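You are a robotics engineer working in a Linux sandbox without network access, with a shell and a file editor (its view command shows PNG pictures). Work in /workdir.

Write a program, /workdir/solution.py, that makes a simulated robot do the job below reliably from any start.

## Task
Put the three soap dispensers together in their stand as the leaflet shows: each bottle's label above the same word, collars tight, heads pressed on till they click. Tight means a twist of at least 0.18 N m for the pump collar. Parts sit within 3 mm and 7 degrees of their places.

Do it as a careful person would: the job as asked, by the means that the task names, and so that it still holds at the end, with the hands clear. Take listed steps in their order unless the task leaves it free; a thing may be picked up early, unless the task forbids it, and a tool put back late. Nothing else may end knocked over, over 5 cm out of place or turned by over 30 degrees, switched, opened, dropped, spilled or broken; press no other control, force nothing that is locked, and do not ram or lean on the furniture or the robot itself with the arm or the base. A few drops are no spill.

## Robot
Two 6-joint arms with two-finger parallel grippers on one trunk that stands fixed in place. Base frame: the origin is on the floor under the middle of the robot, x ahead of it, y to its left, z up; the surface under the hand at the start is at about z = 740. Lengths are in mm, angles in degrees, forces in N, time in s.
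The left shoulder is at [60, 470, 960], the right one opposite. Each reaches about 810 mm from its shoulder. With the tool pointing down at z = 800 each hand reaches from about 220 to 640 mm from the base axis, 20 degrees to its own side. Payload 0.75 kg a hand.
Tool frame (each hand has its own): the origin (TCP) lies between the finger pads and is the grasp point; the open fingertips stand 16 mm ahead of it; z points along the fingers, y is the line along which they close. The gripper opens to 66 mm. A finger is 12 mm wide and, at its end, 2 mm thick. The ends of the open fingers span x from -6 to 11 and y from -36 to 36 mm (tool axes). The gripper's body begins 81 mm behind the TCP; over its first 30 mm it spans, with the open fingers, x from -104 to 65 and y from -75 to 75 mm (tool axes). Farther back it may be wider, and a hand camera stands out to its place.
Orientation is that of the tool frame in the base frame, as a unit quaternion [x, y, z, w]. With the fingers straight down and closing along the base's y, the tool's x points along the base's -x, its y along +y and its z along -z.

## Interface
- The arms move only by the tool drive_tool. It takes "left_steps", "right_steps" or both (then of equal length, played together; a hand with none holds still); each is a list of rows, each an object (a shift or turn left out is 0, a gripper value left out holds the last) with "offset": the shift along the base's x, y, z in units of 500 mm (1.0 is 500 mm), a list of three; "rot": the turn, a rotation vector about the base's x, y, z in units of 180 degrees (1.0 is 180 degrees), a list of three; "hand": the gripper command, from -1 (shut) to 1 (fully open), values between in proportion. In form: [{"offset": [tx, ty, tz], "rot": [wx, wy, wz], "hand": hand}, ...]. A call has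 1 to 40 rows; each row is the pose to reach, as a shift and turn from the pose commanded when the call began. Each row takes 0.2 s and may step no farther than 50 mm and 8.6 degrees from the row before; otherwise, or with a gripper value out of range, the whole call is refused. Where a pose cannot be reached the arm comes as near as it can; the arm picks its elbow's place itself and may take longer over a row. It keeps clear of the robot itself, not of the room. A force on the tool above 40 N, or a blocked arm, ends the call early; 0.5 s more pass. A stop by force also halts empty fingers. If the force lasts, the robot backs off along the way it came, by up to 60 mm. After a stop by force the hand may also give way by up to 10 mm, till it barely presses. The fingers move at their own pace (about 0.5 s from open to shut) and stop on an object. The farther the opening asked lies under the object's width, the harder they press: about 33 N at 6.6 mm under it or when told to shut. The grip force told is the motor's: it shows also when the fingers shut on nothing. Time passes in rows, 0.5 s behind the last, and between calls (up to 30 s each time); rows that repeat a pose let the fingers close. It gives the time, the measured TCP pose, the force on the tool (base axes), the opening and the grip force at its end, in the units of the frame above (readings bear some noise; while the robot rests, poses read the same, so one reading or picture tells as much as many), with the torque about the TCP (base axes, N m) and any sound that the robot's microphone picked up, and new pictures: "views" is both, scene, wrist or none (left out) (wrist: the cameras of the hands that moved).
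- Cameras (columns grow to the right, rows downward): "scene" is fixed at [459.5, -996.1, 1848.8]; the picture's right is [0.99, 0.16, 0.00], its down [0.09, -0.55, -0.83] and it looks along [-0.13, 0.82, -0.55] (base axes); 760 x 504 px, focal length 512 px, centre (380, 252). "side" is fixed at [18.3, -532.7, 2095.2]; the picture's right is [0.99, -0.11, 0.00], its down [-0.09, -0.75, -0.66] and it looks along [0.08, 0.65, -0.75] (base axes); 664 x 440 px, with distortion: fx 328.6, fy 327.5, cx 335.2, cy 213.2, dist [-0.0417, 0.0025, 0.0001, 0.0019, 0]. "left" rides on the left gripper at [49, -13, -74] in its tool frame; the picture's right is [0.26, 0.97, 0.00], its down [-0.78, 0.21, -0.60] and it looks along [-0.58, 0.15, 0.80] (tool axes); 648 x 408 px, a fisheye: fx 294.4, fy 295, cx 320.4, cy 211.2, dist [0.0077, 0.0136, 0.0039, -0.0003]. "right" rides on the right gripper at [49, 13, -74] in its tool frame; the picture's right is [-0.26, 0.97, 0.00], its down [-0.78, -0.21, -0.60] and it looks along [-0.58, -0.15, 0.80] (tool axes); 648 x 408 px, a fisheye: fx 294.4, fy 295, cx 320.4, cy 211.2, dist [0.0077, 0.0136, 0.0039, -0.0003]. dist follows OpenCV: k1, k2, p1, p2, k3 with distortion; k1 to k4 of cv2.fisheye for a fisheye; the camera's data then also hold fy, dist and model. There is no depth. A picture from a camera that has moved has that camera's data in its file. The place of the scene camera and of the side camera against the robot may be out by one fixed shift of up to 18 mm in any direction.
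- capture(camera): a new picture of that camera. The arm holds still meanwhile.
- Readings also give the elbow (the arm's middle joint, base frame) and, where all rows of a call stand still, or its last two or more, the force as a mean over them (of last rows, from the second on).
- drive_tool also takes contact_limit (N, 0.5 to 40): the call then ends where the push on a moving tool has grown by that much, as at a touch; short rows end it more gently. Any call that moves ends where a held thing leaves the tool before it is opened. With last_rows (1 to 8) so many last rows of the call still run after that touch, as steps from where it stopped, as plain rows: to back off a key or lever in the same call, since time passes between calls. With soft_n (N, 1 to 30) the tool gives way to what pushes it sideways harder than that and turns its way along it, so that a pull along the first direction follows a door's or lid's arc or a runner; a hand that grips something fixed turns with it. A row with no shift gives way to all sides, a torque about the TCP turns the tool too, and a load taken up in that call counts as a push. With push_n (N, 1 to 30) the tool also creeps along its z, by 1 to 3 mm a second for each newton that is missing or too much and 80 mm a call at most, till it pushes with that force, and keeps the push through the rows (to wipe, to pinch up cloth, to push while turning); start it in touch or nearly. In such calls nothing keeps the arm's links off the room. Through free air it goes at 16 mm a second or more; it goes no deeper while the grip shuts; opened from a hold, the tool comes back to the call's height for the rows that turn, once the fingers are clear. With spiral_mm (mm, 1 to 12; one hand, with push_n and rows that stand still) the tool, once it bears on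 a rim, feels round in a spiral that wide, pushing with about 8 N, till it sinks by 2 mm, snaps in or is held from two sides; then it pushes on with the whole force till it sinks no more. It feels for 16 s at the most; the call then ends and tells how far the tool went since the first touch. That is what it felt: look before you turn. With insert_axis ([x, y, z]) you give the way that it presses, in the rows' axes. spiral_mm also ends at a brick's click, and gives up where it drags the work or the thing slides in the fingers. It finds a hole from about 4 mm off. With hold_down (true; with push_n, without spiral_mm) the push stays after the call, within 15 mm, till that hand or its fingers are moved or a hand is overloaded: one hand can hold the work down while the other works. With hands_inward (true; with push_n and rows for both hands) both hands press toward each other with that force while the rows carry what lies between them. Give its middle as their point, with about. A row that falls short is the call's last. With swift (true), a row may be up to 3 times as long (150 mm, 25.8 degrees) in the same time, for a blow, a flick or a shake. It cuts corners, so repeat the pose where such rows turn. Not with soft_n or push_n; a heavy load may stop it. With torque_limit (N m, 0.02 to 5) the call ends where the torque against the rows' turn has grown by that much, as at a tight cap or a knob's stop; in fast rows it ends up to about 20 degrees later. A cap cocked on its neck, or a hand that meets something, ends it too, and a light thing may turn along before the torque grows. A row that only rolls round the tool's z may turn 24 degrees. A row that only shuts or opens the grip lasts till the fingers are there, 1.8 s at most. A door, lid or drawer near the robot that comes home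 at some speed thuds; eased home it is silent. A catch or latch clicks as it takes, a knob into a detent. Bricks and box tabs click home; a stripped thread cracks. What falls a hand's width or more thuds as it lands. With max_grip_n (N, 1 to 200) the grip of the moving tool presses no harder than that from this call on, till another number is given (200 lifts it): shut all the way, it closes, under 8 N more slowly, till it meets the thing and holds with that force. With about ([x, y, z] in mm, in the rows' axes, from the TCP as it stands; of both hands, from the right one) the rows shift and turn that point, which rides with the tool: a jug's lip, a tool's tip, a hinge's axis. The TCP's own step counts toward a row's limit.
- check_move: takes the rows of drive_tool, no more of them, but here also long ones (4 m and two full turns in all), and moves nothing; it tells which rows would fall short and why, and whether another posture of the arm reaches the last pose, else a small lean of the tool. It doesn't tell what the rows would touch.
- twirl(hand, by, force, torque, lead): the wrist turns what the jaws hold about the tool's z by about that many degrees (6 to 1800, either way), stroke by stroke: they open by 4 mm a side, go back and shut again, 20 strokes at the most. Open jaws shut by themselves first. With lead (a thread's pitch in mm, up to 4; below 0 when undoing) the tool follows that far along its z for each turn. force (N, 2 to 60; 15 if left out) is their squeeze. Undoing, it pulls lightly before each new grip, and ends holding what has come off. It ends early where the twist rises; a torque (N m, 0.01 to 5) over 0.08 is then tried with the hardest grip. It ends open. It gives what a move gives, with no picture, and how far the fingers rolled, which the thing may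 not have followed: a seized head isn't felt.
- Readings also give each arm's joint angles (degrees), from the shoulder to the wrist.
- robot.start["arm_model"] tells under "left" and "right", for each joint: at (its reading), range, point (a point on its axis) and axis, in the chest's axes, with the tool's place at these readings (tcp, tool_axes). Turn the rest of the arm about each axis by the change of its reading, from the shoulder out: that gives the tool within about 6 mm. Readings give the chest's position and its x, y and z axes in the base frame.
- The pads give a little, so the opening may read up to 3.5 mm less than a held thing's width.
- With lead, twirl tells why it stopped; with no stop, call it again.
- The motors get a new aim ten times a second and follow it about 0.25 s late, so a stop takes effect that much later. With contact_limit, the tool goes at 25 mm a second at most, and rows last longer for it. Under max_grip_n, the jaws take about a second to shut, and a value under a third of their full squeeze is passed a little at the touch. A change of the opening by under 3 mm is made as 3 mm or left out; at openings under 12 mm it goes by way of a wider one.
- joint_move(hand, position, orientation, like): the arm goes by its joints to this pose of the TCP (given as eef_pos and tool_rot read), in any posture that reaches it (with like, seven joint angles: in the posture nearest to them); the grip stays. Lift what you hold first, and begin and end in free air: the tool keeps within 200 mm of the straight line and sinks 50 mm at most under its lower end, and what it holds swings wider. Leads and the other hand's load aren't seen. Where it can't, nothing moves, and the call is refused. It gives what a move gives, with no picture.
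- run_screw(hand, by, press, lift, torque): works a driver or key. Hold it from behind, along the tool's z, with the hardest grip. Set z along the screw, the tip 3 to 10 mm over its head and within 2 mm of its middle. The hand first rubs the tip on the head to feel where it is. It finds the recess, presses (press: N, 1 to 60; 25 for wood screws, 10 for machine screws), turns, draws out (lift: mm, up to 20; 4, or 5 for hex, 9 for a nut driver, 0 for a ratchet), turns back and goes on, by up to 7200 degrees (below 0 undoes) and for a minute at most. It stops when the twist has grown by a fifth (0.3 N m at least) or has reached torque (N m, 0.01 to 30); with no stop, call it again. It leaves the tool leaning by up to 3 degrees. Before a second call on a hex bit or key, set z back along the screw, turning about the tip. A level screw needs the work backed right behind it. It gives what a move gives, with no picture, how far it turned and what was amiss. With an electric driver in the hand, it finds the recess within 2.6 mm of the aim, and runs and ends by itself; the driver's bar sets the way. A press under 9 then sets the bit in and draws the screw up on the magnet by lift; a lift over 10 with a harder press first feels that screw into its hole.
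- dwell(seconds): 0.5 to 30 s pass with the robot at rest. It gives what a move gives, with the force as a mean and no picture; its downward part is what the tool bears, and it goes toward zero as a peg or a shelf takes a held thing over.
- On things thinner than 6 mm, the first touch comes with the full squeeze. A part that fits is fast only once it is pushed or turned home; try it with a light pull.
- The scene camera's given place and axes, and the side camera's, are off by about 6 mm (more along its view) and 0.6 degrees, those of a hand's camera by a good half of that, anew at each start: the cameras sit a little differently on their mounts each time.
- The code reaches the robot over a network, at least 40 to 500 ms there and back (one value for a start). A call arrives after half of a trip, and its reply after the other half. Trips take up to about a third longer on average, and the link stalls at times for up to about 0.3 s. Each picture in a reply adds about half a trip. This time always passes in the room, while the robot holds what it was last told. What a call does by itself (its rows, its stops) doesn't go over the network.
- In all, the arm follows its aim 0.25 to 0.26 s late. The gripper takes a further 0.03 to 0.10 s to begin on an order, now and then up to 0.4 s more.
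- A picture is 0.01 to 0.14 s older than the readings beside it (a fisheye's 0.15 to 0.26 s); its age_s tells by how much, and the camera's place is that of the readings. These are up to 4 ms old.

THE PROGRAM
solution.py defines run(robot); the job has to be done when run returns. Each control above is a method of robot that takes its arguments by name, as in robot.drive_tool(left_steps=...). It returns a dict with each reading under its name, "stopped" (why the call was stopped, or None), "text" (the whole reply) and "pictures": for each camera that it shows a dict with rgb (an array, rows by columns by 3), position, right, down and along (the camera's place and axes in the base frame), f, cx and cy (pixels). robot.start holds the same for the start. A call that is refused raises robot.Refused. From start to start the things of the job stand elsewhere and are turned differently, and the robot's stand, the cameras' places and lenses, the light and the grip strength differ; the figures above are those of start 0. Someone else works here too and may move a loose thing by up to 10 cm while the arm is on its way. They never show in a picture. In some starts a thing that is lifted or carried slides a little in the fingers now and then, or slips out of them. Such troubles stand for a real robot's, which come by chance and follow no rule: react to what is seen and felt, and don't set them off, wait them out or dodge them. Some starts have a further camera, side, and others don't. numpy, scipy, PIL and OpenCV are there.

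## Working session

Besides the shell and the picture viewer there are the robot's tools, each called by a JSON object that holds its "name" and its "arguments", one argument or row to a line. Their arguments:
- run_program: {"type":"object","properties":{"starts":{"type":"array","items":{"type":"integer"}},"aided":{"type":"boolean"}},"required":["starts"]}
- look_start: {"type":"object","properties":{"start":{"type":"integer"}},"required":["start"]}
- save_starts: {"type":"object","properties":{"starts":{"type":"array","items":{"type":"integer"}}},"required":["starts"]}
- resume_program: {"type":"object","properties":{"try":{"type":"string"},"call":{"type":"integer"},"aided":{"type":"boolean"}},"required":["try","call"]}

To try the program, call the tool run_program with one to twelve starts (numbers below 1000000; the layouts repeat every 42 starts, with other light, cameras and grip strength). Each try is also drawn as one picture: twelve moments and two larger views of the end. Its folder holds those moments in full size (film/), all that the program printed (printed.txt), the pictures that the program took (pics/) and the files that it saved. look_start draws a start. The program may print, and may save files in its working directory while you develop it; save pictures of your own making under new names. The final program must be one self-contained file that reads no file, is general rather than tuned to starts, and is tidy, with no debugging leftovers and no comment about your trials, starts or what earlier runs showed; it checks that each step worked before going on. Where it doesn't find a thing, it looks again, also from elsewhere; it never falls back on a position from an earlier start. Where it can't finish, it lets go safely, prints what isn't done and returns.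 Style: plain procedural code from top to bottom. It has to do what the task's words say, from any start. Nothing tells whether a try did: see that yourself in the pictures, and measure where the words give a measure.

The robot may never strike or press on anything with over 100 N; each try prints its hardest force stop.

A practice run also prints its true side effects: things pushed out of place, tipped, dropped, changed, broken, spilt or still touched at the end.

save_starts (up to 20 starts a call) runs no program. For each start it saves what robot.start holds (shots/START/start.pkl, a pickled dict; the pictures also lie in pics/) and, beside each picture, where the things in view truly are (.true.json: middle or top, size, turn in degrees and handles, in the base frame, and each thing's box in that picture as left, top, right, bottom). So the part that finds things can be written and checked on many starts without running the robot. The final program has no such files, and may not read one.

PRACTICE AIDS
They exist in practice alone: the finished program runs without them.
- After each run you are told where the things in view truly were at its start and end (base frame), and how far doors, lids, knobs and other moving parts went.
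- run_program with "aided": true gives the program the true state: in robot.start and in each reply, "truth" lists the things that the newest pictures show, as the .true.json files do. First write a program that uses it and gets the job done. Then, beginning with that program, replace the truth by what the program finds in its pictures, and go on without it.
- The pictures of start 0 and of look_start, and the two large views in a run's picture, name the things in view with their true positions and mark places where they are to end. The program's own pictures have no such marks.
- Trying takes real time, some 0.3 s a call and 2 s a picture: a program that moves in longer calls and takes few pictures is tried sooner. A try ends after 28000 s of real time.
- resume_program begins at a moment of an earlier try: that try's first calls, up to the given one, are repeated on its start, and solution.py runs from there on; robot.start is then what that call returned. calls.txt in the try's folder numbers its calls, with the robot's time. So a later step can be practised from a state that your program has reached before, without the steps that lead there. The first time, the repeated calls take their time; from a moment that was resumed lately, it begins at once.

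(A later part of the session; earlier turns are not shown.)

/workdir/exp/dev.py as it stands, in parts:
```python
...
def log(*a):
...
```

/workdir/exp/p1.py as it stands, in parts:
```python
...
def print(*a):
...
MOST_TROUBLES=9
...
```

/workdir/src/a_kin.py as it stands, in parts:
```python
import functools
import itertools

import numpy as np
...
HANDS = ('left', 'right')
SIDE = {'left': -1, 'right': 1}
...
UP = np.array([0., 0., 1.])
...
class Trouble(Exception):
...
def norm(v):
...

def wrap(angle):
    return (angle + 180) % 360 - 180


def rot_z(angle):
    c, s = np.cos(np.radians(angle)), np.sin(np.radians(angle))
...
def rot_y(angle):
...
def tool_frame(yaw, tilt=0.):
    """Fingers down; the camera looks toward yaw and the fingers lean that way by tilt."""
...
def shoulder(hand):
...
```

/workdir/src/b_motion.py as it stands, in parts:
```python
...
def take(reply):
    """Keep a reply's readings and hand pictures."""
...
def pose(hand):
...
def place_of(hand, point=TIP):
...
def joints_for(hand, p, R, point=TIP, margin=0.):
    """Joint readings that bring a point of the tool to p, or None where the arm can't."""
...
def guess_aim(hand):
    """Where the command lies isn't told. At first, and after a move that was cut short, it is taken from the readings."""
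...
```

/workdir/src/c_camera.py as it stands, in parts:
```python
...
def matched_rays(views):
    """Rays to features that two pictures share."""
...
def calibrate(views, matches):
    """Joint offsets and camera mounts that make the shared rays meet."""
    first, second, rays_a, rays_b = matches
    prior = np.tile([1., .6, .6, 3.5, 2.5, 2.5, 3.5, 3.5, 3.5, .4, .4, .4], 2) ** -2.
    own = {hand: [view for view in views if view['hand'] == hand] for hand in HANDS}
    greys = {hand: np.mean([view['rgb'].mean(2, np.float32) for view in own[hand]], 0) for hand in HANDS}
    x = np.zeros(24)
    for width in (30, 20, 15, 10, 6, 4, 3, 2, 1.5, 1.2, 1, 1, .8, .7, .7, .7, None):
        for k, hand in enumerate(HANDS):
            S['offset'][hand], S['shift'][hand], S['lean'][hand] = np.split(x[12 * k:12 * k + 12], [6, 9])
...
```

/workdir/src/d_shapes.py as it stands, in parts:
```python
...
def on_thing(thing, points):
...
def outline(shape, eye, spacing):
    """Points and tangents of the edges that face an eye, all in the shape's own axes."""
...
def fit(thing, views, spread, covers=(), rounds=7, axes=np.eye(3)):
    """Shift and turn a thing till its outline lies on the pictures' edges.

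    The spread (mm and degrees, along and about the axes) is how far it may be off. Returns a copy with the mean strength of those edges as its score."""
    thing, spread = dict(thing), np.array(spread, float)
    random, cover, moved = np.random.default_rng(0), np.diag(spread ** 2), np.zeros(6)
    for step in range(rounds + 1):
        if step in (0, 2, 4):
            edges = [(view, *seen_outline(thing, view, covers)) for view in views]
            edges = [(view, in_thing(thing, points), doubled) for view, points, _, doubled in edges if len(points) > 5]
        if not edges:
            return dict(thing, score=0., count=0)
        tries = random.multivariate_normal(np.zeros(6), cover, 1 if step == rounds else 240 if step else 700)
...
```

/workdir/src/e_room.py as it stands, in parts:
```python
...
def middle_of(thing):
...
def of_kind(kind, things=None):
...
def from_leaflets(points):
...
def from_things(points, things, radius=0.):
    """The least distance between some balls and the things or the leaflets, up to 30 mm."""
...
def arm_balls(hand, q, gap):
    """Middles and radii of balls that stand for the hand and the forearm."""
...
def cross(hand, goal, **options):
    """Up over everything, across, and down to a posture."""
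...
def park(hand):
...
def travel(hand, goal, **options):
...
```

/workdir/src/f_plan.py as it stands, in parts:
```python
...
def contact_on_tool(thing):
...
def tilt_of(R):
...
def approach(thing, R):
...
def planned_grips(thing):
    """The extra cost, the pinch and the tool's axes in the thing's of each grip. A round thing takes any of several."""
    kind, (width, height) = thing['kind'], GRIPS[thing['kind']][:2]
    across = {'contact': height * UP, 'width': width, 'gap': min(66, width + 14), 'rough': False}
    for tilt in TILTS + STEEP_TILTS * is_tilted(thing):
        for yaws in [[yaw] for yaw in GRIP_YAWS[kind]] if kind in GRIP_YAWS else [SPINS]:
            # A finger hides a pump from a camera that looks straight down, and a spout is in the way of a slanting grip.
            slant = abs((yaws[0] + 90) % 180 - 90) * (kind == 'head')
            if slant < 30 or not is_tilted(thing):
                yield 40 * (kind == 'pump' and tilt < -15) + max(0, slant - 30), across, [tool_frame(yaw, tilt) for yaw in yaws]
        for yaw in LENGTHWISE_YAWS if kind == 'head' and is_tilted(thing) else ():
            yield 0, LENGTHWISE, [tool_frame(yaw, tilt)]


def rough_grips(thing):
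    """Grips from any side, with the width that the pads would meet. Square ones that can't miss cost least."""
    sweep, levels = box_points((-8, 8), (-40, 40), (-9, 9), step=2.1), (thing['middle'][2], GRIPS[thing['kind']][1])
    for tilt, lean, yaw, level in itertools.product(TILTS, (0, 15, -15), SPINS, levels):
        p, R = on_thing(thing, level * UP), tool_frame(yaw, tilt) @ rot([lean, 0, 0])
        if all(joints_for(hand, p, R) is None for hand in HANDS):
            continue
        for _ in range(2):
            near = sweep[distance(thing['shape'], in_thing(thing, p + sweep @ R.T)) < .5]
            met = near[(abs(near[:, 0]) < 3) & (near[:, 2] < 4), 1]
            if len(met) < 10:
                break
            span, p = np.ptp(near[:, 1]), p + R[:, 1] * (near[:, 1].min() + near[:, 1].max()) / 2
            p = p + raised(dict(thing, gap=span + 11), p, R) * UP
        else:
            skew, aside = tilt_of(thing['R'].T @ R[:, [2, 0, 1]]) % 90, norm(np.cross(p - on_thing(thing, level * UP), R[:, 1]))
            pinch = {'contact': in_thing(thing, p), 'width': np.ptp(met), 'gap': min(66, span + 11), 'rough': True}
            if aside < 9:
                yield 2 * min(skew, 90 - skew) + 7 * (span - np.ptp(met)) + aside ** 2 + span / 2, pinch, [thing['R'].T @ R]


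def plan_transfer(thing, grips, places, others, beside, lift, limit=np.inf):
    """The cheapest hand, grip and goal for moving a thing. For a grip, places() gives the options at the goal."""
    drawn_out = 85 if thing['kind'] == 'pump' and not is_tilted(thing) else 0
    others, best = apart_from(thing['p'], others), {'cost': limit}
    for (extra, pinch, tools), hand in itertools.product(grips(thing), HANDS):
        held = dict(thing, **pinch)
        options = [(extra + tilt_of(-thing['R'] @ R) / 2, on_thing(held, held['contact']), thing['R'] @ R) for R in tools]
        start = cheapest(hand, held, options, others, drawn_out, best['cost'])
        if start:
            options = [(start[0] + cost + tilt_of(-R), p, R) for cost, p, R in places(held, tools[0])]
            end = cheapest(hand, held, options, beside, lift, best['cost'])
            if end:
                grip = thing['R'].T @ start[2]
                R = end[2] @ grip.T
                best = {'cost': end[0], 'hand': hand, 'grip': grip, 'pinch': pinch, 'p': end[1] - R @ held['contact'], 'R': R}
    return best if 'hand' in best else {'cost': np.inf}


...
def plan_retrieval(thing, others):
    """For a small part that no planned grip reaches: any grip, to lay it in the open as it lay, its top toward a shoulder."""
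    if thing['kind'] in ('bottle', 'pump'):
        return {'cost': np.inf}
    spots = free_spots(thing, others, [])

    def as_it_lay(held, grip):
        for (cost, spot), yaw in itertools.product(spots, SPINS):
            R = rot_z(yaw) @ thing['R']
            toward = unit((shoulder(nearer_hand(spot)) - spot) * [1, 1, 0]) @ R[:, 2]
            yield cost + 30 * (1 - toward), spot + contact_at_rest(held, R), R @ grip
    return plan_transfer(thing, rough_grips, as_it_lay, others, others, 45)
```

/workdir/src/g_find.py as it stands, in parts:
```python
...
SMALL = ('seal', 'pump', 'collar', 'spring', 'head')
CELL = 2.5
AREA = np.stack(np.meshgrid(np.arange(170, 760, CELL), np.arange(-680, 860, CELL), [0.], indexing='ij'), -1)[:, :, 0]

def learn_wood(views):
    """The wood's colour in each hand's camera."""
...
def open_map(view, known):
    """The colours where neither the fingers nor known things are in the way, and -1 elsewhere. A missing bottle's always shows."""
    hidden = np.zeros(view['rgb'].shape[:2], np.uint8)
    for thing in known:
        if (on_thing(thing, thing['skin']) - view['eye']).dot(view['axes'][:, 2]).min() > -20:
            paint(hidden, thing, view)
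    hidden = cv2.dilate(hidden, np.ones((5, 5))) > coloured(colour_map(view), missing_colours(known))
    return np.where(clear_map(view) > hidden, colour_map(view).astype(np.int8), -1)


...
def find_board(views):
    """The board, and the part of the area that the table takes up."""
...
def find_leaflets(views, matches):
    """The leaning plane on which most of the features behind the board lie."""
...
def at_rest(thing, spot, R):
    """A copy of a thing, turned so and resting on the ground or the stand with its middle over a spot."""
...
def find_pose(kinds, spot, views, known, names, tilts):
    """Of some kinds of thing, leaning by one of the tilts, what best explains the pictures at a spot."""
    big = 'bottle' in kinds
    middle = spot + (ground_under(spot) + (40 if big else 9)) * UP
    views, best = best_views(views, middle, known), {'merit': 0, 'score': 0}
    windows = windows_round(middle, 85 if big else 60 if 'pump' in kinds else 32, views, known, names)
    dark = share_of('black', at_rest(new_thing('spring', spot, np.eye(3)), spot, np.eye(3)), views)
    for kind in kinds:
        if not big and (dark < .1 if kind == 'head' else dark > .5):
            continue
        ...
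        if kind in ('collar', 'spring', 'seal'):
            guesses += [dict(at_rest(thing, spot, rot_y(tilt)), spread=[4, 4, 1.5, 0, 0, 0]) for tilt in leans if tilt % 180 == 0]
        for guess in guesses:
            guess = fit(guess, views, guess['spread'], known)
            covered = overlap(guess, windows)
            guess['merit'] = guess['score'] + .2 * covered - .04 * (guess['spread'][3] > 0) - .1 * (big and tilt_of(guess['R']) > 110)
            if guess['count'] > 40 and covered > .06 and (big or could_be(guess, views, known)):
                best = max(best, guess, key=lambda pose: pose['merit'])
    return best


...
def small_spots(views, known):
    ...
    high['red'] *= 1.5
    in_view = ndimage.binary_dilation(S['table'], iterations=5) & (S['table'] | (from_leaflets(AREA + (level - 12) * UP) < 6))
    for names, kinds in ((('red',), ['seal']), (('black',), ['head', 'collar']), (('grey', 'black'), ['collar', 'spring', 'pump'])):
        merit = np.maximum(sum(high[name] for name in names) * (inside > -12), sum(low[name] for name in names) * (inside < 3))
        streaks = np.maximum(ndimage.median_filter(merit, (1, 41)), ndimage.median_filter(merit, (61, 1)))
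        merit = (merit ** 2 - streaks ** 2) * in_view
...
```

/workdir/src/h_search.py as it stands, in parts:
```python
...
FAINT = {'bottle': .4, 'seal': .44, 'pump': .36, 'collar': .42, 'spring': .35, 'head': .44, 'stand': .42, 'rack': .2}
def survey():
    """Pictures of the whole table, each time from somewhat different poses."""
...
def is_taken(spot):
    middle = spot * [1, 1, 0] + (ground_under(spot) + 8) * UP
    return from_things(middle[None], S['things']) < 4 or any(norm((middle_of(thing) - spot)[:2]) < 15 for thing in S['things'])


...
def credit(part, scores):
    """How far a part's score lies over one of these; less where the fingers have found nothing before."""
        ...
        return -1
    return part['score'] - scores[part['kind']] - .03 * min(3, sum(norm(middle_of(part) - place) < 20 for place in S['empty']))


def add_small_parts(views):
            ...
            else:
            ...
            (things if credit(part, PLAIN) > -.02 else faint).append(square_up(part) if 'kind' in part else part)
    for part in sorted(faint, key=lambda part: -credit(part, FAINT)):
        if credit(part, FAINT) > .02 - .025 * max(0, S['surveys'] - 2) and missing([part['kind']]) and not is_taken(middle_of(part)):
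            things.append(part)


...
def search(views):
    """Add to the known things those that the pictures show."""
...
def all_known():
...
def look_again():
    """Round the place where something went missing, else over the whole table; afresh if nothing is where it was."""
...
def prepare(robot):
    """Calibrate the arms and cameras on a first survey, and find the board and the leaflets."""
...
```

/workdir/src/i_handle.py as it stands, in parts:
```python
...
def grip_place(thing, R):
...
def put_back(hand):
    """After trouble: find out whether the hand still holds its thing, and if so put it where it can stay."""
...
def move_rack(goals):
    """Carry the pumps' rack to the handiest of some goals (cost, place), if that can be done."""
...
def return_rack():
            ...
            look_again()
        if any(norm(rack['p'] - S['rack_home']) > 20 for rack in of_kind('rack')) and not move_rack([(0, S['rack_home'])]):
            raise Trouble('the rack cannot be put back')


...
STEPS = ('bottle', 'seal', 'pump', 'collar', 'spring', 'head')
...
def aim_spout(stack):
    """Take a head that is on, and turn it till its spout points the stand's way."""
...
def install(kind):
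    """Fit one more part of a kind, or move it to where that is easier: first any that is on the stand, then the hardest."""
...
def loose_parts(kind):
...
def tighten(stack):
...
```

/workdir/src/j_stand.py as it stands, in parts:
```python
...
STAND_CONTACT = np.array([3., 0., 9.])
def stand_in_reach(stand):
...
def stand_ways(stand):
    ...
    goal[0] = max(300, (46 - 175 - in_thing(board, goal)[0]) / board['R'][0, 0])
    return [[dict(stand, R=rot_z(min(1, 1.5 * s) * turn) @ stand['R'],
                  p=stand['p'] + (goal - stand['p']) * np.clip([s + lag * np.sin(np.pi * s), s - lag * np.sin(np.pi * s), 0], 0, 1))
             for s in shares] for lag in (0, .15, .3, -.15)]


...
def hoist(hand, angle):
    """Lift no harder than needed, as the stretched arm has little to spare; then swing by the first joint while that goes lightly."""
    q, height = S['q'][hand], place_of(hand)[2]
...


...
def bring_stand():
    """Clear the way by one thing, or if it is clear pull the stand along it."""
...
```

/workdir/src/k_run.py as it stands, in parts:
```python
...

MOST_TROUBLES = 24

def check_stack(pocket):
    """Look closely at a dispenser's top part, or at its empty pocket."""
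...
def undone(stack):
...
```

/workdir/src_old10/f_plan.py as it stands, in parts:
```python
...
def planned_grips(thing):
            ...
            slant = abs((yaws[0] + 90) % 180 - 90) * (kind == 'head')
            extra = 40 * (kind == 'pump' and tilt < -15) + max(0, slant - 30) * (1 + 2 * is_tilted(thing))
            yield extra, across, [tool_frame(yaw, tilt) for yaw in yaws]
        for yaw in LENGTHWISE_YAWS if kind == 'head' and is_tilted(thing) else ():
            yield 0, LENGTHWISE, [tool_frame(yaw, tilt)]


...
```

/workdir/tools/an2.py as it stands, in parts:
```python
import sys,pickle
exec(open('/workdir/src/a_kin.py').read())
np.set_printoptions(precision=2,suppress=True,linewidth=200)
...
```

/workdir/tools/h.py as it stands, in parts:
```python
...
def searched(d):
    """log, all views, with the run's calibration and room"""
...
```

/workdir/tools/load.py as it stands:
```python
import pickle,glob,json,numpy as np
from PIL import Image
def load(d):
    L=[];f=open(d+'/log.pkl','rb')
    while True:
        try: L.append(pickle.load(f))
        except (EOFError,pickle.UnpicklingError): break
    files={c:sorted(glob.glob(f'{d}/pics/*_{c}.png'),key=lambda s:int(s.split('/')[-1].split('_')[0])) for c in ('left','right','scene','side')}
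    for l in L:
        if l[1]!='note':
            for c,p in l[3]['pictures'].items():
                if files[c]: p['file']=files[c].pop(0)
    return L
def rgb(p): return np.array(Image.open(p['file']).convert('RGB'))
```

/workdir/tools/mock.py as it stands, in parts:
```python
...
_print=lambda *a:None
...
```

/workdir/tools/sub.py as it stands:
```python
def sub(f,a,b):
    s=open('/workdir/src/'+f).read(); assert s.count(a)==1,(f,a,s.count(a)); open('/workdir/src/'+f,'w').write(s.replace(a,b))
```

```bash
cd /workdir; cat src/*.py > /tmp/final.py; python -m pyflakes /tmp/final.py 2>&1 | head -3; awk 'length>125{print FILENAME": "FNR": "length}' src/*.py; python - <<'E'
import ast,re,collections
src=open('/tmp/final.py').read(); t=ast.parse(src)
names=collections.Counter(n.id for n in ast.walk(t) if isinstance(n,ast.Name) and isinstance(n.ctx,ast.Load))
for n in t.body:
    if isinstance(n,ast.FunctionDef):
        if not names[n.name]: print('unused fn',n.name)
        loads={m.id for m in ast.walk(n) if isinstance(m,ast.Name) and isinstance(m.ctx,ast.Load)}
        for m in ast.walk(n):
            if isinstance(m,ast.Name) and isinstance(m.ctx,ast.Store) and m.id not in loads and m.id!='_': print('unused local',n.name,m.id)
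            if isinstance(m,ast.arg) and m.arg not in loads: print('unused arg',n.name,m.arg)
    if isinstance(n,ast.Assign):
        for m in ast.walk(n.targets[0]):
            if isinstance(m,ast.Name) and not names[m.id]: print('unused const',m.id)
d=collections.Counter(n.name for n in t.body if isinstance(n,ast.FunctionDef)); print([k for k,v in d.items() if v>1])
keys=collections.Counter(re.findall(r"S\['(\w+)'\]",src)); print(keys)
E
timeout 500 python /tmp/rp.py 024_start1268:collar:283 2>&1 | tail
```

```text
python3.13: No module named pyflakes
src/d_shapes.py: 150: 153
src/f_plan.py: 107: 128
src/f_plan.py: 127: 128
src/f_plan.py: 147: 126
src/f_plan.py: 218: 126
src/g_find.py: 50: 131
src/g_find.py: 263: 130
src/g_find.py: 267: 134
src/g_find.py: 316: 126
src/g_find.py: 317: 132
src/g_find.py: 318: 127
src/h_search.py: 95: 127
src/h_search.py: 106: 127
src/h_search.py: 129: 133
src/i_handle.py: 201: 126
src/j_stand.py: 44: 132
src/j_stand.py: 90: 134
src/j_stand.py: 144: 127
unused fn wrap
unused fn run
[]
Counter({'q': 28, 'board': 17, 'held': 16, 'stacks': 16, 'things': 15, 'aim': 14, 'view': 14, 'offset': 11, 'reply': 6, 'mount': 6, 'table': 6, 'surveys': 6, 'lost': 6, 'rack_home': 6, 'snaps': 4, 'leaflets': 4, 'doubt': 4, 'trims': 3, 'empty': 3, 'misses': 3, 'troubles': 3, 'collar': 3, 'robot': 2, 'shift': 2, 'lean': 2, 'failed': 2, 'wood': 2, 'unseated': 2})
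runs/024_start1268
285 2 was collar [531.3 505.5 771. ] yaw -168 tilt 180 s0.65 now collar [531.1 505.5 770.9] yaw -169 tilt 180 s0.67 ([542.0, 502.0, 761.0], 180)
285 2 was collar [531.7 505.1 752.6] yaw 0 tilt 0 s0.55 now collar [531.  505.5 771. ] yaw 180 tilt 180 s0.67 ([542.0, 502.0, 761.0], 180)
```

```bash
cd /workdir; python - <<'E'
exec(open('/workdir/tools/sub.py').read())
sub('a_kin.py','''def wrap(angle):
    return (angle + 180) % 360 - 180


''','')
sub('a_kin.py','''import functools
import itertools
''','''"""Puts three soap dispensers together in their stand.

The hand cameras survey the table, which also calibrates the arms, and the things are found by colour and outline.
The stand is slid to where the arms reach all its pockets. Then come bottles, seals, pumps, collars (turned tight),
springs and heads (pressed till they click). Each part is measured before it is taken, in the hand and on its seat;
whatever goes amiss raises Trouble, and the next move is chosen anew from what is known then.
Lengths are in mm, angles in degrees, forces in N.
"""
import functools
import itertools
''')
sub('a_kin.py','''S = {}
''','''# All that is known of the robot and the room.
S = {}
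''')
sub('d_shapes.py','''    The spread (mm and degrees, along and about the axes) is how far it may be off. Returns a copy with the mean strength of those edges as its score."""''','''    The spread (mm and degrees, along and about the axes) is how far it may be off.
    Returns a copy with the mean strength of those edges as its score."""''')
sub('f_plan.py','''                yield 40 * (kind == 'pump' and tilt < -15) + max(0, slant - 30), across, [tool_frame(yaw, tilt) for yaw in yaws]
''','''                extra = 40 * (kind == 'pump' and tilt < -15) + max(0, slant - 30)
                yield extra, across, [tool_frame(yaw, tilt) for yaw in yaws]
''')
sub('f_plan.py','''            skew, aside = tilt_of(thing['R'].T @ R[:, [2, 0, 1]]) % 90, norm(np.cross(p - on_thing(thing, level * UP), R[:, 1]))
''','''            skew = tilt_of(thing['R'].T @ R[:, [2, 0, 1]]) % 90
            aside = norm(np.cross(p - on_thing(thing, level * UP), R[:, 1]))
''')
sub('f_plan.py','''                best = {'cost': end[0], 'hand': hand, 'grip': grip, 'pinch': pinch, 'p': end[1] - R @ held['contact'], 'R': R}
''','''                best = {'cost': end[0], 'hand': hand, 'grip': grip, 'pinch': pinch,
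                        'p': end[1] - R @ held['contact'], 'R': R}
''')
sub('f_plan.py','''    """For a small part that no planned grip reaches: any grip, to lay it in the open as it lay, its top toward a shoulder."""''','''    """For a small part that no planned grip reaches: any grip, to lay it in the open with its top toward a shoulder."""''')
sub('g_find.py','''    """The colours where neither the fingers nor known things are in the way, and -1 elsewhere. A missing bottle's always shows."""''','''    """The colours, but -1 where the fingers or known things are in the way. A missing bottle's colour always shows."""''')
sub('g_find.py','''            guesses += [dict(at_rest(thing, spot, rot_y(tilt)), spread=[4, 4, 1.5, 0, 0, 0]) for tilt in leans if tilt % 180 == 0]
''','''            guesses += [dict(at_rest(thing, spot, rot_y(tilt)), spread=[4, 4, 1.5, 0, 0, 0])
                        for tilt in leans if tilt % 180 == 0]
''')
sub('g_find.py','''            guess['merit'] = guess['score'] + .2 * covered - .04 * (guess['spread'][3] > 0) - .1 * (big and tilt_of(guess['R']) > 110)
''','''            unlikely = .04 * (guess['spread'][3] > 0) + .1 * (big and tilt_of(guess['R']) > 110)
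            guess['merit'] = guess['score'] + .2 * covered - unlikely
''')
sub('g_find.py','''    in_view = ndimage.binary_dilation(S['table'], iterations=5) & (S['table'] | (from_leaflets(AREA + (level - 12) * UP) < 6))
    for names, kinds in ((('red',), ['seal']), (('black',), ['head', 'collar']), (('grey', 'black'), ['collar', 'spring', 'pump'])):
        merit = np.maximum(sum(high[name] for name in names) * (inside > -12), sum(low[name] for name in names) * (inside < 3))
''','''    on_leaflets = from_leaflets(AREA + (level - 12) * UP) < 6
    in_view = ndimage.binary_dilation(S['table'], iterations=5) & (S['table'] | on_leaflets)
    for names, kinds in LOOKS:
        on_board, beside_board = (sum(layer[name] for name in names) for layer in (high, low))
        merit = np.maximum(on_board * (inside > -12), beside_board * (inside < 3))
''')
sub('g_find.py','''CELL = 2.5
''','''# Colours, and the small parts that may show them.
LOOKS = ((('red',), ['seal']), (('black',), ['head', 'collar']), (('grey', 'black'), ['collar', 'spring', 'pump']))
CELL = 2.5
''')
sub('h_search.py','''    return from_things(middle[None], S['things']) < 4 or any(norm((middle_of(thing) - spot)[:2]) < 15 for thing in S['things'])
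''','''    under_one = any(norm((middle_of(thing) - spot)[:2]) < 15 for thing in S['things'])
    return under_one or from_things(middle[None], S['things']) < 4
''')
sub('h_search.py','''    return part['score'] - scores[part['kind']] - .03 * min(3, sum(norm(middle_of(part) - place) < 20 for place in S['empty']))
''','''    in_vain = sum(norm(middle_of(part) - place) < 20 for place in S['empty'])
    return part['score'] - scores[part['kind']] - .03 * min(3, in_vain)
''')
sub('h_search.py','''    for part in sorted(faint, key=lambda part: -credit(part, FAINT)):
        if credit(part, FAINT) > .02 - .025 * max(0, S['surveys'] - 2) and missing''','''    least = .02 - .025 * max(0, S['surveys'] - 2)
    for part in sorted(faint, key=lambda part: -credit(part, FAINT)):
        if credit(part, FAINT) > least and missing''')
sub('i_handle.py','''        if any(norm(rack['p'] - S['rack_home']) > 20 for rack in of_kind('rack')) and not move_rack([(0, S['rack_home'])]):
''','''        away = any(norm(rack['p'] - S['rack_home']) > 20 for rack in of_kind('rack'))
        if away and not move_rack([(0, S['rack_home'])]):
''') if False else None
sub('j_stand.py','''    return [[dict(stand, R=rot_z(min(1, 1.5 * s) * turn) @ stand['R'],
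                  p=stand['p'] + (goal - stand['p']) * np.clip([s + lag * np.sin(np.pi * s), s - lag * np.sin(np.pi * s), 0], 0, 1))
             for s in shares] for lag in (0, .15, .3, -.15)]
''','''    return [[dict(stand, R=rot_z(min(1, 1.5 * s) * turn) @ stand['R'],
                  p=stand['p'] + (goal - stand['p']) * np.clip(s + np.array([bow, -bow, 0]) * np.sin(np.pi * s), 0, 1))
             for s in shares] for bow in (0, .15, .3, -.15)]
''')
sub('j_stand.py','''    """Lift no harder than needed, as the stretched arm has little to spare; then swing by the first joint while that goes lightly."""''','''    """Lift no harder than needed, as the stretched arm is weak; then swing by the first joint while that goes lightly."""''')
E
awk 'length>125{print FILENAME": "FNR": "$0}' src/*.py; grep -n "goal = np.array(\[0, -48" src/j_stand.py; tail -c 300 src/a_kin.py | cat -A | tail -4
```

```text
src/i_handle.py: 201:     arm = [arm_balls(hand, joints_for(hand, grip_place(held, R) + away * approach(held, R), R, contact_on_tool(held), -9), 66)
src/j_stand.py: 144:     travel(hand, joints_for(hand, on_thing(stand, contact) + 45 * UP, stand['R'] @ grip, STAND_CONTACT), gap=66, views='wrist')
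41:    goal = np.array([0, -48, stand['p'][2]])
    M = (rot_z(heading(w)) @ rot_y(lean + np.degrees(bend))).T @ R$
    return np.array([s * heading(w), lean - crank, np.degrees(bend) + crank, s * heading(M[:, 2]),$
                     np.degrees(np.arccos(np.clip(M[2, 2], -1, 1))), s * heading([-M[2, 0], M[2, 1]])])$
$
```

```bash
cd /workdir; python - <<'E'
exec(open('/workdir/tools/sub.py').read())
sub('i_handle.py','''    arm = [arm_balls(hand, joints_for(hand, grip_place(held, R) + away * approach(held, R), R, contact_on_tool(held), -9), 66)
           for away in (0, 45)]
''','''    places = [grip_place(held, R) + away * approach(held, R) for away in (0, 45)]
    arm = [arm_balls(hand, joints_for(hand, p, R, contact_on_tool(held), -9), 66) for p in places]
''')
sub('j_stand.py','''    travel(hand, joints_for(hand, on_thing(stand, contact) + 45 * UP, stand['R'] @ grip, STAND_CONTACT), gap=66, views='wrist')
''','''    over = joints_for(hand, on_thing(stand, contact) + 45 * UP, stand['R'] @ grip, STAND_CONTACT)
    travel(hand, over, gap=66, views='wrist')
''')
s=open('/workdir/src/a_kin.py').read().rstrip('\n')+'\n'; open('/workdir/src/a_kin.py','w').write(s)
E
(EXP="p1" timeout 550 python tools/mock.py 31 2>&1 | tail -8) & (EXP="p1" timeout 550 python tools/mock.py 37 2>&1 | tail -8); wait; cat tools/mock.py | head -60
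```

```text
31 20 [6, 6, 6] relays 8 pulls 3 troubles 0 calls 366 t 867 cpu 33 []
37 20 [6, 6, 6] relays 7 pulls 1 troubles 0 calls 330 t 796 cpu 40 []
import sys,os,pickle,copy,time
os.environ['OPENBLAS_NUM_THREADS']='1'
import glob
for _f in sorted(glob.glob('/workdir/src/*.py'))+['/workdir/tools/devlog.py','/workdir/exp/dev.py']: exec(compile(open(_f).read(),_f,'exec'))
W=[]; EV=[]
def sag_and_friction(h,q): return np.zeros(6),np.zeros(6)
GIVE=np.zeros(6)
def keep_view(h,p): S['view'][h]=dict(hand=h,tool=pose(h),eye=place_of(h,S['mount'][h][0]))
def true_of(t,r=14):
    c=[w for w in W if w['kind']==t['kind'] and norm(middle_of(w)-middle_of(t))<r]
    return min(c,key=lambda w:norm(middle_of(w)-middle_of(t))) if c else None
def fit(t,views,spread,covers=(),rounds=7,axes=None):
    w=true_of(t)
    if w is None: return dict(t,score=.1,count=100)
    if t['kind'] in('collar','seal') and t['R'][:,2]@w['R'][:,2]<-.9: return dict(t,score=.4,count=100)
    R=w['R'] if t['kind'] in('bottle','head','stand') else rot(unit(np.cross(t['R'][:,2],w['R'][:,2]))*np.degrees(np.arccos(np.clip(t['R'][:,2]@w['R'][:,2],-1,1))))@t['R']
    if t['kind']=='spring' and t['R'][:,2]@w['R'][:,2]<0: R=t['R']
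    return dict(t,p=middle_of(w)-R@t['middle'],R=R,score=.65,count=100)
def read_label(b,v): b['label']=np.array([1.,0,0,0])
def search(views):
    for w in W:
        if not any(true_of(t) is w for t in S['things']):
            t=dict(w,score=.6,label=np.array([1.,0,0,0])); S['things'].append(square_up(t) if t['kind'] not in('stand','rack') else t)
def prepare(robot):
    S.update(robot=robot, q={}, aim={}, trims=dict.fromkeys(HANDS,0), mount={}, view={}, wood={}, held=dict.fromkeys(HANDS), snaps=0, surveys=1,troubles=0, misses=0, things=[], stacks=[[], [], []], lost=[], doubt=[], empty=[], failed=[], unseated=[], rack_home=None)
    for name, size in (('offset', 6), ('shift', 3), ('lean', 3)): S[name] = {hand: np.zeros(size) for hand in HANDS}
    S.update({k:SC[k] for k in('board','leaflets','table')}); S['mount']={h:(np.array([49,13.*SIDE[h],-74]),None) for h in HANDS}
    take(robot.start); S['aim']=dict(S['q']); return [1]
def press_home(h,s): S['snaps']+=1; true_of(dict(S['held'][h],p=place_of(h,S['held'][h]['hold']['p'])))['snap']=1
class M:
    class Refused(Exception): pass
    def __init__(s):
        s.c={'left':(np.array([330,60,1000.]),tool_frame(-10)),'right':(np.array([400,-330,960.]),tool_frame(-20,20))}; s.o=dict(clock=0,pictures={},text='',stopped=None); s.held={}; s.turn=0; s.worst={}
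        for h in HANDS: s.o.update({h+'_eef_pos':list(s.c[h][0]),h+'_tool_rot':list(Rotation.from_matrix(s.c[h][1]).as_quat()),h+'_opening':66.})
        s.start=dict(s.o)
    def hit(s,what,v):
        if v<0 and v<s.worst.get(what,0)-1: s.worst[what]=v; log('   COLLISION',what,'%.1f'%v); EV.append('%s %.0f@%d'%(what,v,S['robot'].n))
    def drive_tool(s,views=None,**kw):
        o=dict(s.o,pictures={},stopped=None,text='')
        for h in HANDS:
            rows=kw.get(h+'_steps')
            if not rows: continue
            assert 1<=len(rows)<=40,len(rows); p0,R0=s.c[h]; n=len(rows); o[h+'_wrist_torque']=[0,0,0]
            for r in rows:
                p,R=p0+500*np.array(r['offset']),rot(180*np.array(r['rot']))@R0; a=rotvec(R@s.c[h][1].T)
                assert norm(p-s.c[h][0])<50 and (norm(a)<8.6 or norm(a)<24 and norm(np.cross(a,R[:,2]))<.5),(norm(p-s.c[h][0]),a)
                s.c[h]=p,R; w=s.held.get(h); q=inverse(h,p,R)
                if np.any(q<JOINT_LOW-7) or np.any(q>JOINT_HIGH+7): s.hit('joint',-np.maximum(JOINT_LOW-q,q-JOINT_HIGH).max())
                if w is not None:
                    follow_tool(w,p,R)
                    if w['kind']=='collar' and w.get('on'):
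                        w['tw']=w.get('tw',0)-a[2]; w['p']=w['on']-UP*min(6,w['tw']/120); w['R']=np.eye(3)
                        if w['tw']>728:
                            o[h+'_wrist_torque']=[0,0,(w['tw']-728)*.1]
                            if 'torque_limit' in kw: o['stopped']='torque'; break
                    else:
                        sk=on_thing(w,w['skin']); s.hit('load-ground',over_ground(sk).min()+3); s.hit('load-leaflet',from_leaflets(sk).min()+6)
                        for u in W:
                            if u is not w and not(norm((u['p']-w['p'])[:2])<6 or w["kind"]=="pump" and u['kind']=='rack'): s.hit('%s-%s'%(w['kind'],u['kind']),distance(u['shape'],in_thing(u,sk)).min()+1)
                if 'hand' in r:
```

```bash
cd /workdir; cat tools/devlog.py; wc -l exp/dev.py; tail -n 14 exp/dev.py | cut -c1-260; ls exp; cat exp/p1.py; sed -n 60,100p tools/mock.py | cut -c1-240; cat tools/build.sh
```

```text
import pickle as _pk, time as _tm
np.set_printoptions(precision=2,suppress=True,linewidth=200)
class Logged:
    def __init__(s,robot):
        s.r=robot; s.Refused=robot.Refused; s.start=robot.start; s.f=open('log.pkl','wb'); s.n=0; s.truth=robot.start.get('truth'); s.put('start',{},robot.start); s.last=robot.start
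    def put(s,name,kw,o):
        d={k:v for k,v in o.items() if k not in('pictures',)}
        d['pictures']={c:{k:v for k,v in p.items() if k!='rgb'} for c,p in o.get('pictures',{}).items()}
        _pk.dump((s.n,name,kw,d,_tm.time(),_tm.process_time()),s.f); s.f.flush()
    def note(s,tag,data):
        _pk.dump((s.n,'note',tag,data,_tm.time(),_tm.process_time()),s.f); s.f.flush()
    def __getattr__(s,name):
        def f(**kw):
            o=getattr(s.r,name)(**kw); s.n+=1; s.put(name,kw,o)
            if 'truth' in o: s.truth=o['truth']
            s.last=o
            return o
        return f
24 exp/dev.py
def scene(tag): S['robot'].note(tag,dict({k:S[k] for k in ('offset','shift','lean','mount','board','leaflets','table','wood')},things=[bare(t) for t in S['things']]))
def traced(name,after=None,before=None):
    f=globals()[name]
    def g(*a,**k):
        if before: before(*a,**k)
        r=f(*a,**k)
        if after: after(r,*a,**k)
        return r
    globals()[name]=g
traced('find_pose',lambda r,kinds,spot,views,known,names,tilts:(log('pose',spot[:2],kinds,len(tilts),say(r),'merit %.2f score %.2f'%(r['merit'],r.get('score',0))),S['robot'].note('pose',(kinds,spot,names,tilts,bare(r),[bare(t) for t in known]))))
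traced('look_round',lambda r,p,*a,**k:log('looked',p,[(v['hand'],int(norm(v['eye']-p))) for v in r]))
traced('play',lambda r,aims,gaps,**k:extra(r) and log('  !',extra(r)))
traced('search',lambda r,v:(log('searched',len(S['things']),'cpu %.0f'%_tm.process_time()),scene('scene')))
traced('find_leaflets',lambda r,*a:(scene('cal'),log('room cpu %.0f'%_tm.process_time())))
common.py
d1.py
dev.py
e1.py
e2.py
e3.py
e4.py
e5.py
e6.py
e7.py
p1.py
r1.py
t1.py
def dv(t): return '%s %s s%.2f'%(say(t),truth_of(t),t.get('score',0))
def pl(p): return 'inf' if p['cost']==np.inf else '%s cost %.0f grip %.0f/%.0f'%(p['hand'],p['cost'],heading(-p['grip'][:,0]),tilt_of(-p['grip'])*np.sign(-p['grip'][2,0]+1e-9))
_fit=fit
def fit(t,views,spread,*a,**k):
    import sys
    r=_fit(t,views,spread,*a,**k); who=sys._getframe(1).f_code.co_name
    if who in('<genexpr>','fit_anew') and len(a)<2: who=sys._getframe(2).f_code.co_name
    if who in('pick','look_at_load','look_at_seat','inspect','set_down','tighten','pull','locate_stand','look_at_collar','aim_spout','find_on_seats','check_stack'):
        log('   ',who,t['kind'],'d',(r['p']-t['p']).round(1),rotvec(r['R']@t['R'].T).round(1),'s%.2f/%d'%(r['score'],r['count']),truth_of(r) or '')
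        S['robot'].note('fit',(who,bare(t),bare(r),[v['hand'] for v in views],spread))
    return r
traced('fit_part',before=lambda t,k,p:log('FIT',dv(t),'pocket',k,pl(p),'cpu %.0f'%_tm.process_time()))
traced('relay',before=lambda t,p:log('RELAY',dv(t),pl(p),'to',p['p'].round(),'lean %.0f'%tilt_of(p['R']),'cpu %.0f'%_tm.process_time()))
traced('pull',before=lambda w:log('PULL',dv(w[0]),'to',say(w[-1])))
traced('plan_pull',lambda r,w:log('   ',pl(r),r['contact'],r['count']))
traced('haul',lambda r,h,p,R,f:log('    haul',(place_of(h,STAND_CONTACT)-p).round(1),rotvec(pose(h)[1]@R.T).round(1),f.round(),opening(h),'F',np.round(r.get(h+'_ft_force',0))))
traced('tighten',before=lambda s:log('TIGHTEN',dv(s[3])))
traced('turn_collar',lambda r,h,c,a,s,**k:log('    turn %.0f'%c['turned'],'twist %.2f'%twist_felt(h),opening(h),(place_of(h,np.array([0,0,16.]))-c['p']).round(1),'STOP' if r else ''))
traced('carry_to',lambda r,h,p,R,level=0.,speed=10,within=0.:log('    carry %.0f'%p[2],(place_of(h,on_thing(S['held'][h]['hold'],level*UP))-p-level*R[:,2]).round(1)))
traced('is_gripping',lambda r,h,w:log('    grip',opening(h),r))
traced('put_back',before=lambda h:log('PUT BACK',h))
traced('look_again',before=lambda:log('LOOK AGAIN',S['lost']))
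traced('bear_down',lambda r,h,f,*a,**k:log('    press',f,place_of(h)[2].round(1)))
traced('look_for_label',lambda r,b:log('    label',b['colour'],b['label'].round(2)))
_print=print
def print(*a):
    log('##',*a)
    if a[0].startswith('Disp'): _print(*a)
MOST_TROUBLES=9
_run=run
def run(robot):
    try: _run(Logged(robot))
    finally: scene('end')
    if S['robot'].truth: final_report()
def final_report():
    st=of_kind('stand')
    if st and any(S['stacks']):
        for k in (-1,1): look_round(on_thing(st[0],[0,45*k,110]),1,130)
        for h in HANDS: park(h)
_trim=trim_aim
def trim_aim(h,goal):
    (p,R),(g,G)=forward(h,S['q'][h]),forward(h,goal); S['robot'].note('trim',(h,p-g,rotvec(G.T@R),S['trims'][h],goal))
    if norm(p-g)>6: log('   trim',h,(p-g).round(1),S['trims'][h])
    _trim(h,goal)
_nm0=next_move
def next_move():
    if S['reply']['clock']>2500 and not any(t is not None for t in S['held'].values()): log('CAP'); S['troubles']=99; return
    _nm0()
traced('aim_spout',before=lambda s:log('AIM %.1f'%spout_error(s[-1])))
traced('fit_anew',lambda r,t,*a:t['kind']=='head' and log('    anew yaw %.0f -> %.0f s%.2f'%(heading(t['R'][:,0]),heading(r['R'][:,0]),r['score'])))
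_hoist=hoist
def hoist(h,a):
    global play
    p0=place_of(h); _p=play
    def play(*b,**k):
        r=_p(*b,**k); log('    hoist',(place_of(h)-p0).round(1),(S['aim'][h]-S['q'][h]).round(1),'F',np.round(r.get(h+'_ft_force',0))); return r
    try: _hoist(h,a)
    finally: play=_p
                if 'hand' in r:
                    gap=33*(r['hand']+1)
                    import inspect as _i
                    callers=[f.function for f in _i.stack(0)]
                    if gap==0 and w is None and not {'pick','pull','tighten','aim_spout'}&set(callers): pass
                    elif gap>0 and w is not None and 'let_fall' in callers and 'pick' not in callers:
                        del s.held[h]; r=D['rng']; tl=90 if w['kind']=='pump' else [0,90,180][r.integers(2 if w['kind'] in('spring','bottle') else 3)]
                        for _ in range(50):
                            w.update(at_rest(w,middle_of(w)*[1,1,0]+r.normal(0,25,3),rot_z(r.uniform(0,360))@rot_y(81 if tl==90 and w['kind']=='head' else tl)@rot_z(76*(w['kind']=='head'))))
                            if from_things(on_thing(w,w['skin']),[u for u in W if u is not w])>0: break
                        log('LANDED',say(w))
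                    elif gap==0 and w is None:
                        import sys as _s
                        f=_s._getframe()
                        while f.f_code.co_name not in('pick','pull','tighten','aim_spout'): f=f.f_back
                        t=f.f_locals[{'pick':'thing','pull':'stand','tighten':'collar','aim_spout':'head'}[f.f_code.co_name]]; w=true_of(t)
                        if w is not None: s.held[h]=w; keep_hold(w,p,R); gap=t['width']-1 if w['kind']!='stand' else 38 if abs(in_thing(w,p)[1])<90 else 19
                    elif gap==0: gap=o[h+'_opening']
                    elif w is not None:
                        del s.held[h]
                        if w['kind']=='stand': pass
                        elif w['p'][2]>S['board']['p'][2]+10 and tilt_of(w['R'])<5:
                            if not w.get('on',np.zeros(1)).any() if 0 else 'on' not in w:
                                w['p']=w['p']-UP*{'bottle':2,'seal':3.2,'pump':2,'collar':1,'spring':3,'head':4.5}[w['kind']]; w['on']=w['p'].copy().view(np.ndarray).tolist()
                        elif tilt_of(w['R'])<45: w.update(at_rest(w,middle_of(w),rot(unit(np.cross(w['R'][:,2],UP))*tilt_of(w['R']))@w['R']))
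                        elif tilt_of(w['R'])>165: w.update(at_rest(w,middle_of(w),w['R']))
                        elif w['kind']=='head': w.update(at_rest(w,middle_of(w),rot_z(heading(w['R'][:,2]))@rot_y(81)@rot_z(-76*np.sign(w['R'][2,1])*-1)))
                        else: w.update(at_rest(w,middle_of(w),rot_z(heading(w['R'][:,2]))@rot_y(90)))
                    o[h+'_opening']=gap
                ab,be=clearance(h,q,o[h+'_opening'],[u for u in W if u is not s.held.get(h)]); s.hit('ground',ab); s.hit('hand',be+1)
            o[h+'_eef_pos']=list(p); o[h+'_tool_rot']=list(Rotation.from_matrix(R).as_quat())
            if views: o['pictures'][h]={}
        o['clock']=s.o['clock']+.2*n+.8; s.o=o; return o
for _e in os.environ.get('EXP','p1').split(): exec(compile(open('/workdir/exp/%s.py'%_e).read(),_e,'exec'))
_print=lambda *a:None
import builtins
for k in sys.argv[1:]:
    SC=pickle.load(open('/tmp/scene%s.pkl'%k,'rb')); W[:]=[dict(new_thing(t['kind'],t['p'],t['R']),**{n:t[n] for n in('colour','colours') if n in t}) for t in SC['things']]; EV.clear()
    os.makedirs('/tmp/mock/%s'%k,exist_ok=True); os.chdir('/tmp/mock/%s'%k); open('dev.txt','w'); t0=time.process_time()
    run(M()); D_=open('dev.txt').read()
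    builtins.print(k,len(W),[len(s) for s in S['stacks']],'relays',D_.count('RELAY'),'pulls',D_.count('PULL'),'troubles',S['troubles'],'calls',S['robot'].n,'t %.0f cpu %.0f'%(S['reply']['clock'],time.process_time()-t0),EV,flush=True)
#!/bin/bash
# usage: build.sh expfile
cd /workdir; cat src/*.py tools/devlog.py exp/dev.py "$@" > solution.py; python -m py_compile solution.py && wc -l solution.py
```

```bash
cd /workdir; cat > /tmp/cal.py <<'E'
exec(open('/workdir/tools/h.py').read())
for d in sys.argv[1:]:
    L,V=searched(d)
    n0=[l[0] for l in L if l[1]=='note' and l[2]=='cal'][0]
    vs=[v for v in V if v['n']<=n0]
    m=matched_rays(vs); q=calibrate(vs,m); learn_wood(vs); find_board(vs)
    print(d,len(vs),len(m[0]),'%.2f'%q,'board %.2f'%S['board']['score'],flush=True)
E
ls -d runs/02[2345]_* | wc -l; (timeout 500 python /tmp/cal.py $(ls -d runs/025_* runs/023_* ) > /tmp/cal1.txt 2>&1 &  timeout 500 python /tmp/cal.py $(ls -d runs/024_* runs/022_*) > /tmp/cal2.txt 2>&1; wait); cat /tmp/cal1.txt /tmp/cal2.txt
```

```text
48
runs/023_start1218 22 8958 0.60 board 0.57
runs/023_start1219 22 7336 0.63 board 0.63
runs/023_start1220 22 7951 0.62 board 0.65
runs/023_start1221 22 8662 0.62 board 0.60
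runs/023_start1222 22 8848 0.61 board 0.60
runs/023_start1223 22 7645 0.59 board 0.60
runs/023_start1226 22 8246 0.62 board 0.54
runs/023_start1227 22 7987 0.64 board 0.56
runs/023_start1229 22 9697 0.61 board 0.60
runs/023_start1235 22 9061 0.62 board 0.57
runs/023_start1247 22 8481 0.65 board 0.59
runs/023_start1249 22 8292 0.61 board 0.57
runs/025_start1308 22 7727 0.56 board 0.62
runs/025_start1314 22 7584 0.65 board 0.63
runs/025_start1316 22 8061 0.59 board 0.62
runs/025_start1317 22 8811 0.62 board 0.54
runs/025_start1322 22 8603 0.62 board 0.62
runs/025_start1324 22 6977 0.63 board 0.59
runs/025_start1327 22 7294 0.63 board 0.63
runs/025_start1328 22 8568 0.62 board 0.59
runs/025_start1329 22 9712 0.62 board 0.58
runs/025_start1332 22 8845 0.64 board 0.61
runs/025_start1335 22 8619 0.65 board 0.59
runs/025_start1339 22 8643 0.63 board 0.61
runs/022_start1183 22 9368 0.62 board 0.57
runs/022_start1184 22 7643 0.63 board 0.55
runs/022_start1186 22 8476 0.63 board 0.61
runs/022_start1189 22 7988 0.64 board 0.63
runs/022_start1192 22 8215 0.63 board 0.66
runs/022_start1195 22 7762 0.62 board 0.62
runs/022_start1197 22 8254 0.64 board 0.61
runs/022_start1199 22 8405 0.61 board 0.63
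runs/022_start1204 22 9235 0.63 board 0.65
runs/022_start1207 22 8269 0.62 board 0.60
runs/022_start1208 22 9582 0.65 board 0.60
runs/022_start1216 22 9460 0.61 board 0.61
runs/024_start1268 22 7608 0.64 board 0.54
runs/024_start1269 22 7530 0.60 board 0.61
runs/024_start1277 22 9125 0.60 board 0.59
runs/024_start1278 22 8630 0.62 board 0.65
runs/024_start1281 22 7800 0.63 board 0.63
runs/024_start1284 22 7953 0.63 board 0.57
runs/024_start1291 22 8285 0.60 board 0.60
runs/024_start1295 22 9162 0.64 board 0.62
runs/024_start1296 22 9085 0.63 board 0.60
runs/024_start1297 22 8382 0.63 board 0.61
runs/024_start1298 22 7497 0.60 board 0.62
runs/024_start1301 22 10337 0.62 board 0.63
```

```bash
cd /workdir; python - <<'E'
exec(open('/workdir/tools/sub.py').read())
s=open('src/h_search.py').read()
s=s[:s.index('def prepare(robot):')]+'''def measure_room():
    """Calibrate the arms and cameras on a survey, and find the board, the leaflets and the things."""
    views = list(S['view'].values()) + survey()
    matches = matched_rays(views)
    if not matches or calibrate(views, matches) < .4:
        raise Trouble('the pictures of the table do not agree')
    learn_wood(views)
    find_board(views)
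    if S['board']['score'] < .35:
        raise Trouble('the board does not show')
    find_leaflets(views, matches)
    search(views)
'''
open('src/h_search.py','w').write(s)
sub('c_camera.py','''    """Joint offsets and camera mounts that make the shared rays meet."""''','''    """Joint offsets and camera mounts that make the shared rays meet. Returns the share of them that then do."""''')
s=open('src/k_run.py').read()
s=s[:s.index('def next_move():')]+'''def is_holding():
    return any(load is not None for load in S['held'].values())


def empty_hands():
    for hand in HANDS:
        if S['held'][hand] is not None:
            put_back(hand)


def next_move():
    """Do the one thing that the job needs next."""
    kind = STEPS[min(len(stack) for stack in S['stacks']) % len(STEPS)]
    slack, astray = (list(filter(test, S['stacks'])) for test in (is_slack, points_astray))
    ready = of_kind('stand') and of_kind('rack') and len(of_kind('bottle')) == 3 and loose_parts(kind)
    if 'leaflets' not in S:
        measure_room()
    elif is_holding():
        empty_hands()
    elif astray:
        aim_spout(astray[0])
    elif S['lost'] or not ready or S['surveys'] < 2 and not all_known() and not S['stacks'][0]:
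        look_again()
    elif S['doubt']:
        check_stack(S['doubt'].pop())
    elif not any(S['stacks']) and not stand_in_reach(of_kind('stand')[0]):
        bring_stand()
    elif slack:
        tighten(slack[0])
    else:
        install(kind)


def tidy_up():
    empty_hands()
    return_rack()


def withdraw():
    empty_hands()
    for hand in HANDS:
        park(hand)


def attempt(move, tries=1):
    """Make a move. Where it fails, the hands' poses are noted, so that they next go another way."""
    for _ in range(tries):
        try:
            return move()
        except Exception as trouble:
            print('Setback: %s.' % trouble)
            S['troubles'] += 1
            S['failed'] += [(hand, place_of(hand), pose(hand)[1]) for hand in HANDS]


def begin(robot):
    S.clear()
    S.update(robot=robot, q={}, aim={}, trims={}, mount={}, view={}, wood={}, held=dict.fromkeys(HANDS), snaps=0,
             surveys=0, troubles=0, misses=0, things=[], stacks=[[], [], []], lost=[], doubt=[], empty=[], failed=[],
             unseated=[], rack_home=None)
    for name, size in (('offset', 6), ('shift', 3), ('lean', 3)):
        S[name] = {hand: np.zeros(size) for hand in HANDS}
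    take(robot.start)
    for hand in HANDS:
        guess_aim(hand)


def run(robot):
    begin(robot)
    for _ in range(MOST_MOVES):
        if not any(map(undone, S['stacks'])) or S['troubles'] > MOST_TROUBLES or S['surveys'] > MOST_SURVEYS:
            break
        attempt(next_move)
    if 'leaflets' in S:
        attempt(tidy_up, 3)
        attempt(withdraw, 6)
    for pocket, stack in enumerate(S['stacks'], 1):
        print('Dispenser %d: %s' % (pocket, 'not done: ' + ', '.join(undone(stack)) if undone(stack) else 'done'))
'''
s=s.replace("MOST_TROUBLES = 24","MOST_MOVES, MOST_TROUBLES, MOST_SURVEYS = 130, 24, 6")
open('src/k_run.py','w').write(s)
# mock
m=open('tools/mock.py').read()
a=m.index('def prepare(robot):'); b=m.index('def press_home')
m=m[:a]+'''def measure_room():
    S['surveys']=1; S['trims']=dict.fromkeys(HANDS,0)
    S.update({k:SC[k] for k in('board','leaflets','table')}); S['mount']={h:(np.array([49,13.*SIDE[h],-74]),None) for h in HANDS}
    S['aim']=dict(S['q']); search([1])
'''+m[b:]
open('tools/mock.py','w').write(m)
p=open('exp/p1.py').read()
p=p.replace("""    log('##',*a)
""","""    log('##',*a)
    import sys,traceback
    if sys.exc_info()[0] not in (None,Trouble): log(traceback.format_exc()); _print('BUG',*a)
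""")
open('exp/p1.py','w').write(p)
E
grep -n "prepare" tools/*.py exp/dev.py exp/p1.py src/*.py
(EXP="p1" timeout 550 python tools/mock.py 31 2>&1 | tail -8) & (EXP="p1" timeout 550 python tools/mock.py 17 2>&1 | tail -8); wait; grep -n "##" /tmp/mock/17/dev.txt /tmp/mock/31/dev.txt
```

```text
31 20 [6, 6, 6] relays 8 pulls 3 troubles 0 calls 366 t 867 cpu 30 []
17 20 [6, 6, 6] relays 10 pulls 1 troubles 0 calls 354 t 881 cpu 53 []
/tmp/mock/17/dev.txt:315:354 881s ## Dispenser 1: done
/tmp/mock/17/dev.txt:316:354 881s ## Dispenser 2: done
/tmp/mock/17/dev.txt:317:354 881s ## Dispenser 3: done
/tmp/mock/31/dev.txt:331:366 867s ## Dispenser 1: done
/tmp/mock/31/dev.txt:332:366 867s ## Dispenser 2: done
/tmp/mock/31/dev.txt:333:366 867s ## Dispenser 3: done
```

```bash
cd /workdir; cat src/*.py > solution.py; python -m py_compile solution.py && wc -l solution.py; cp solution.py final_v1.py
```

```text
2407 solution.py
```

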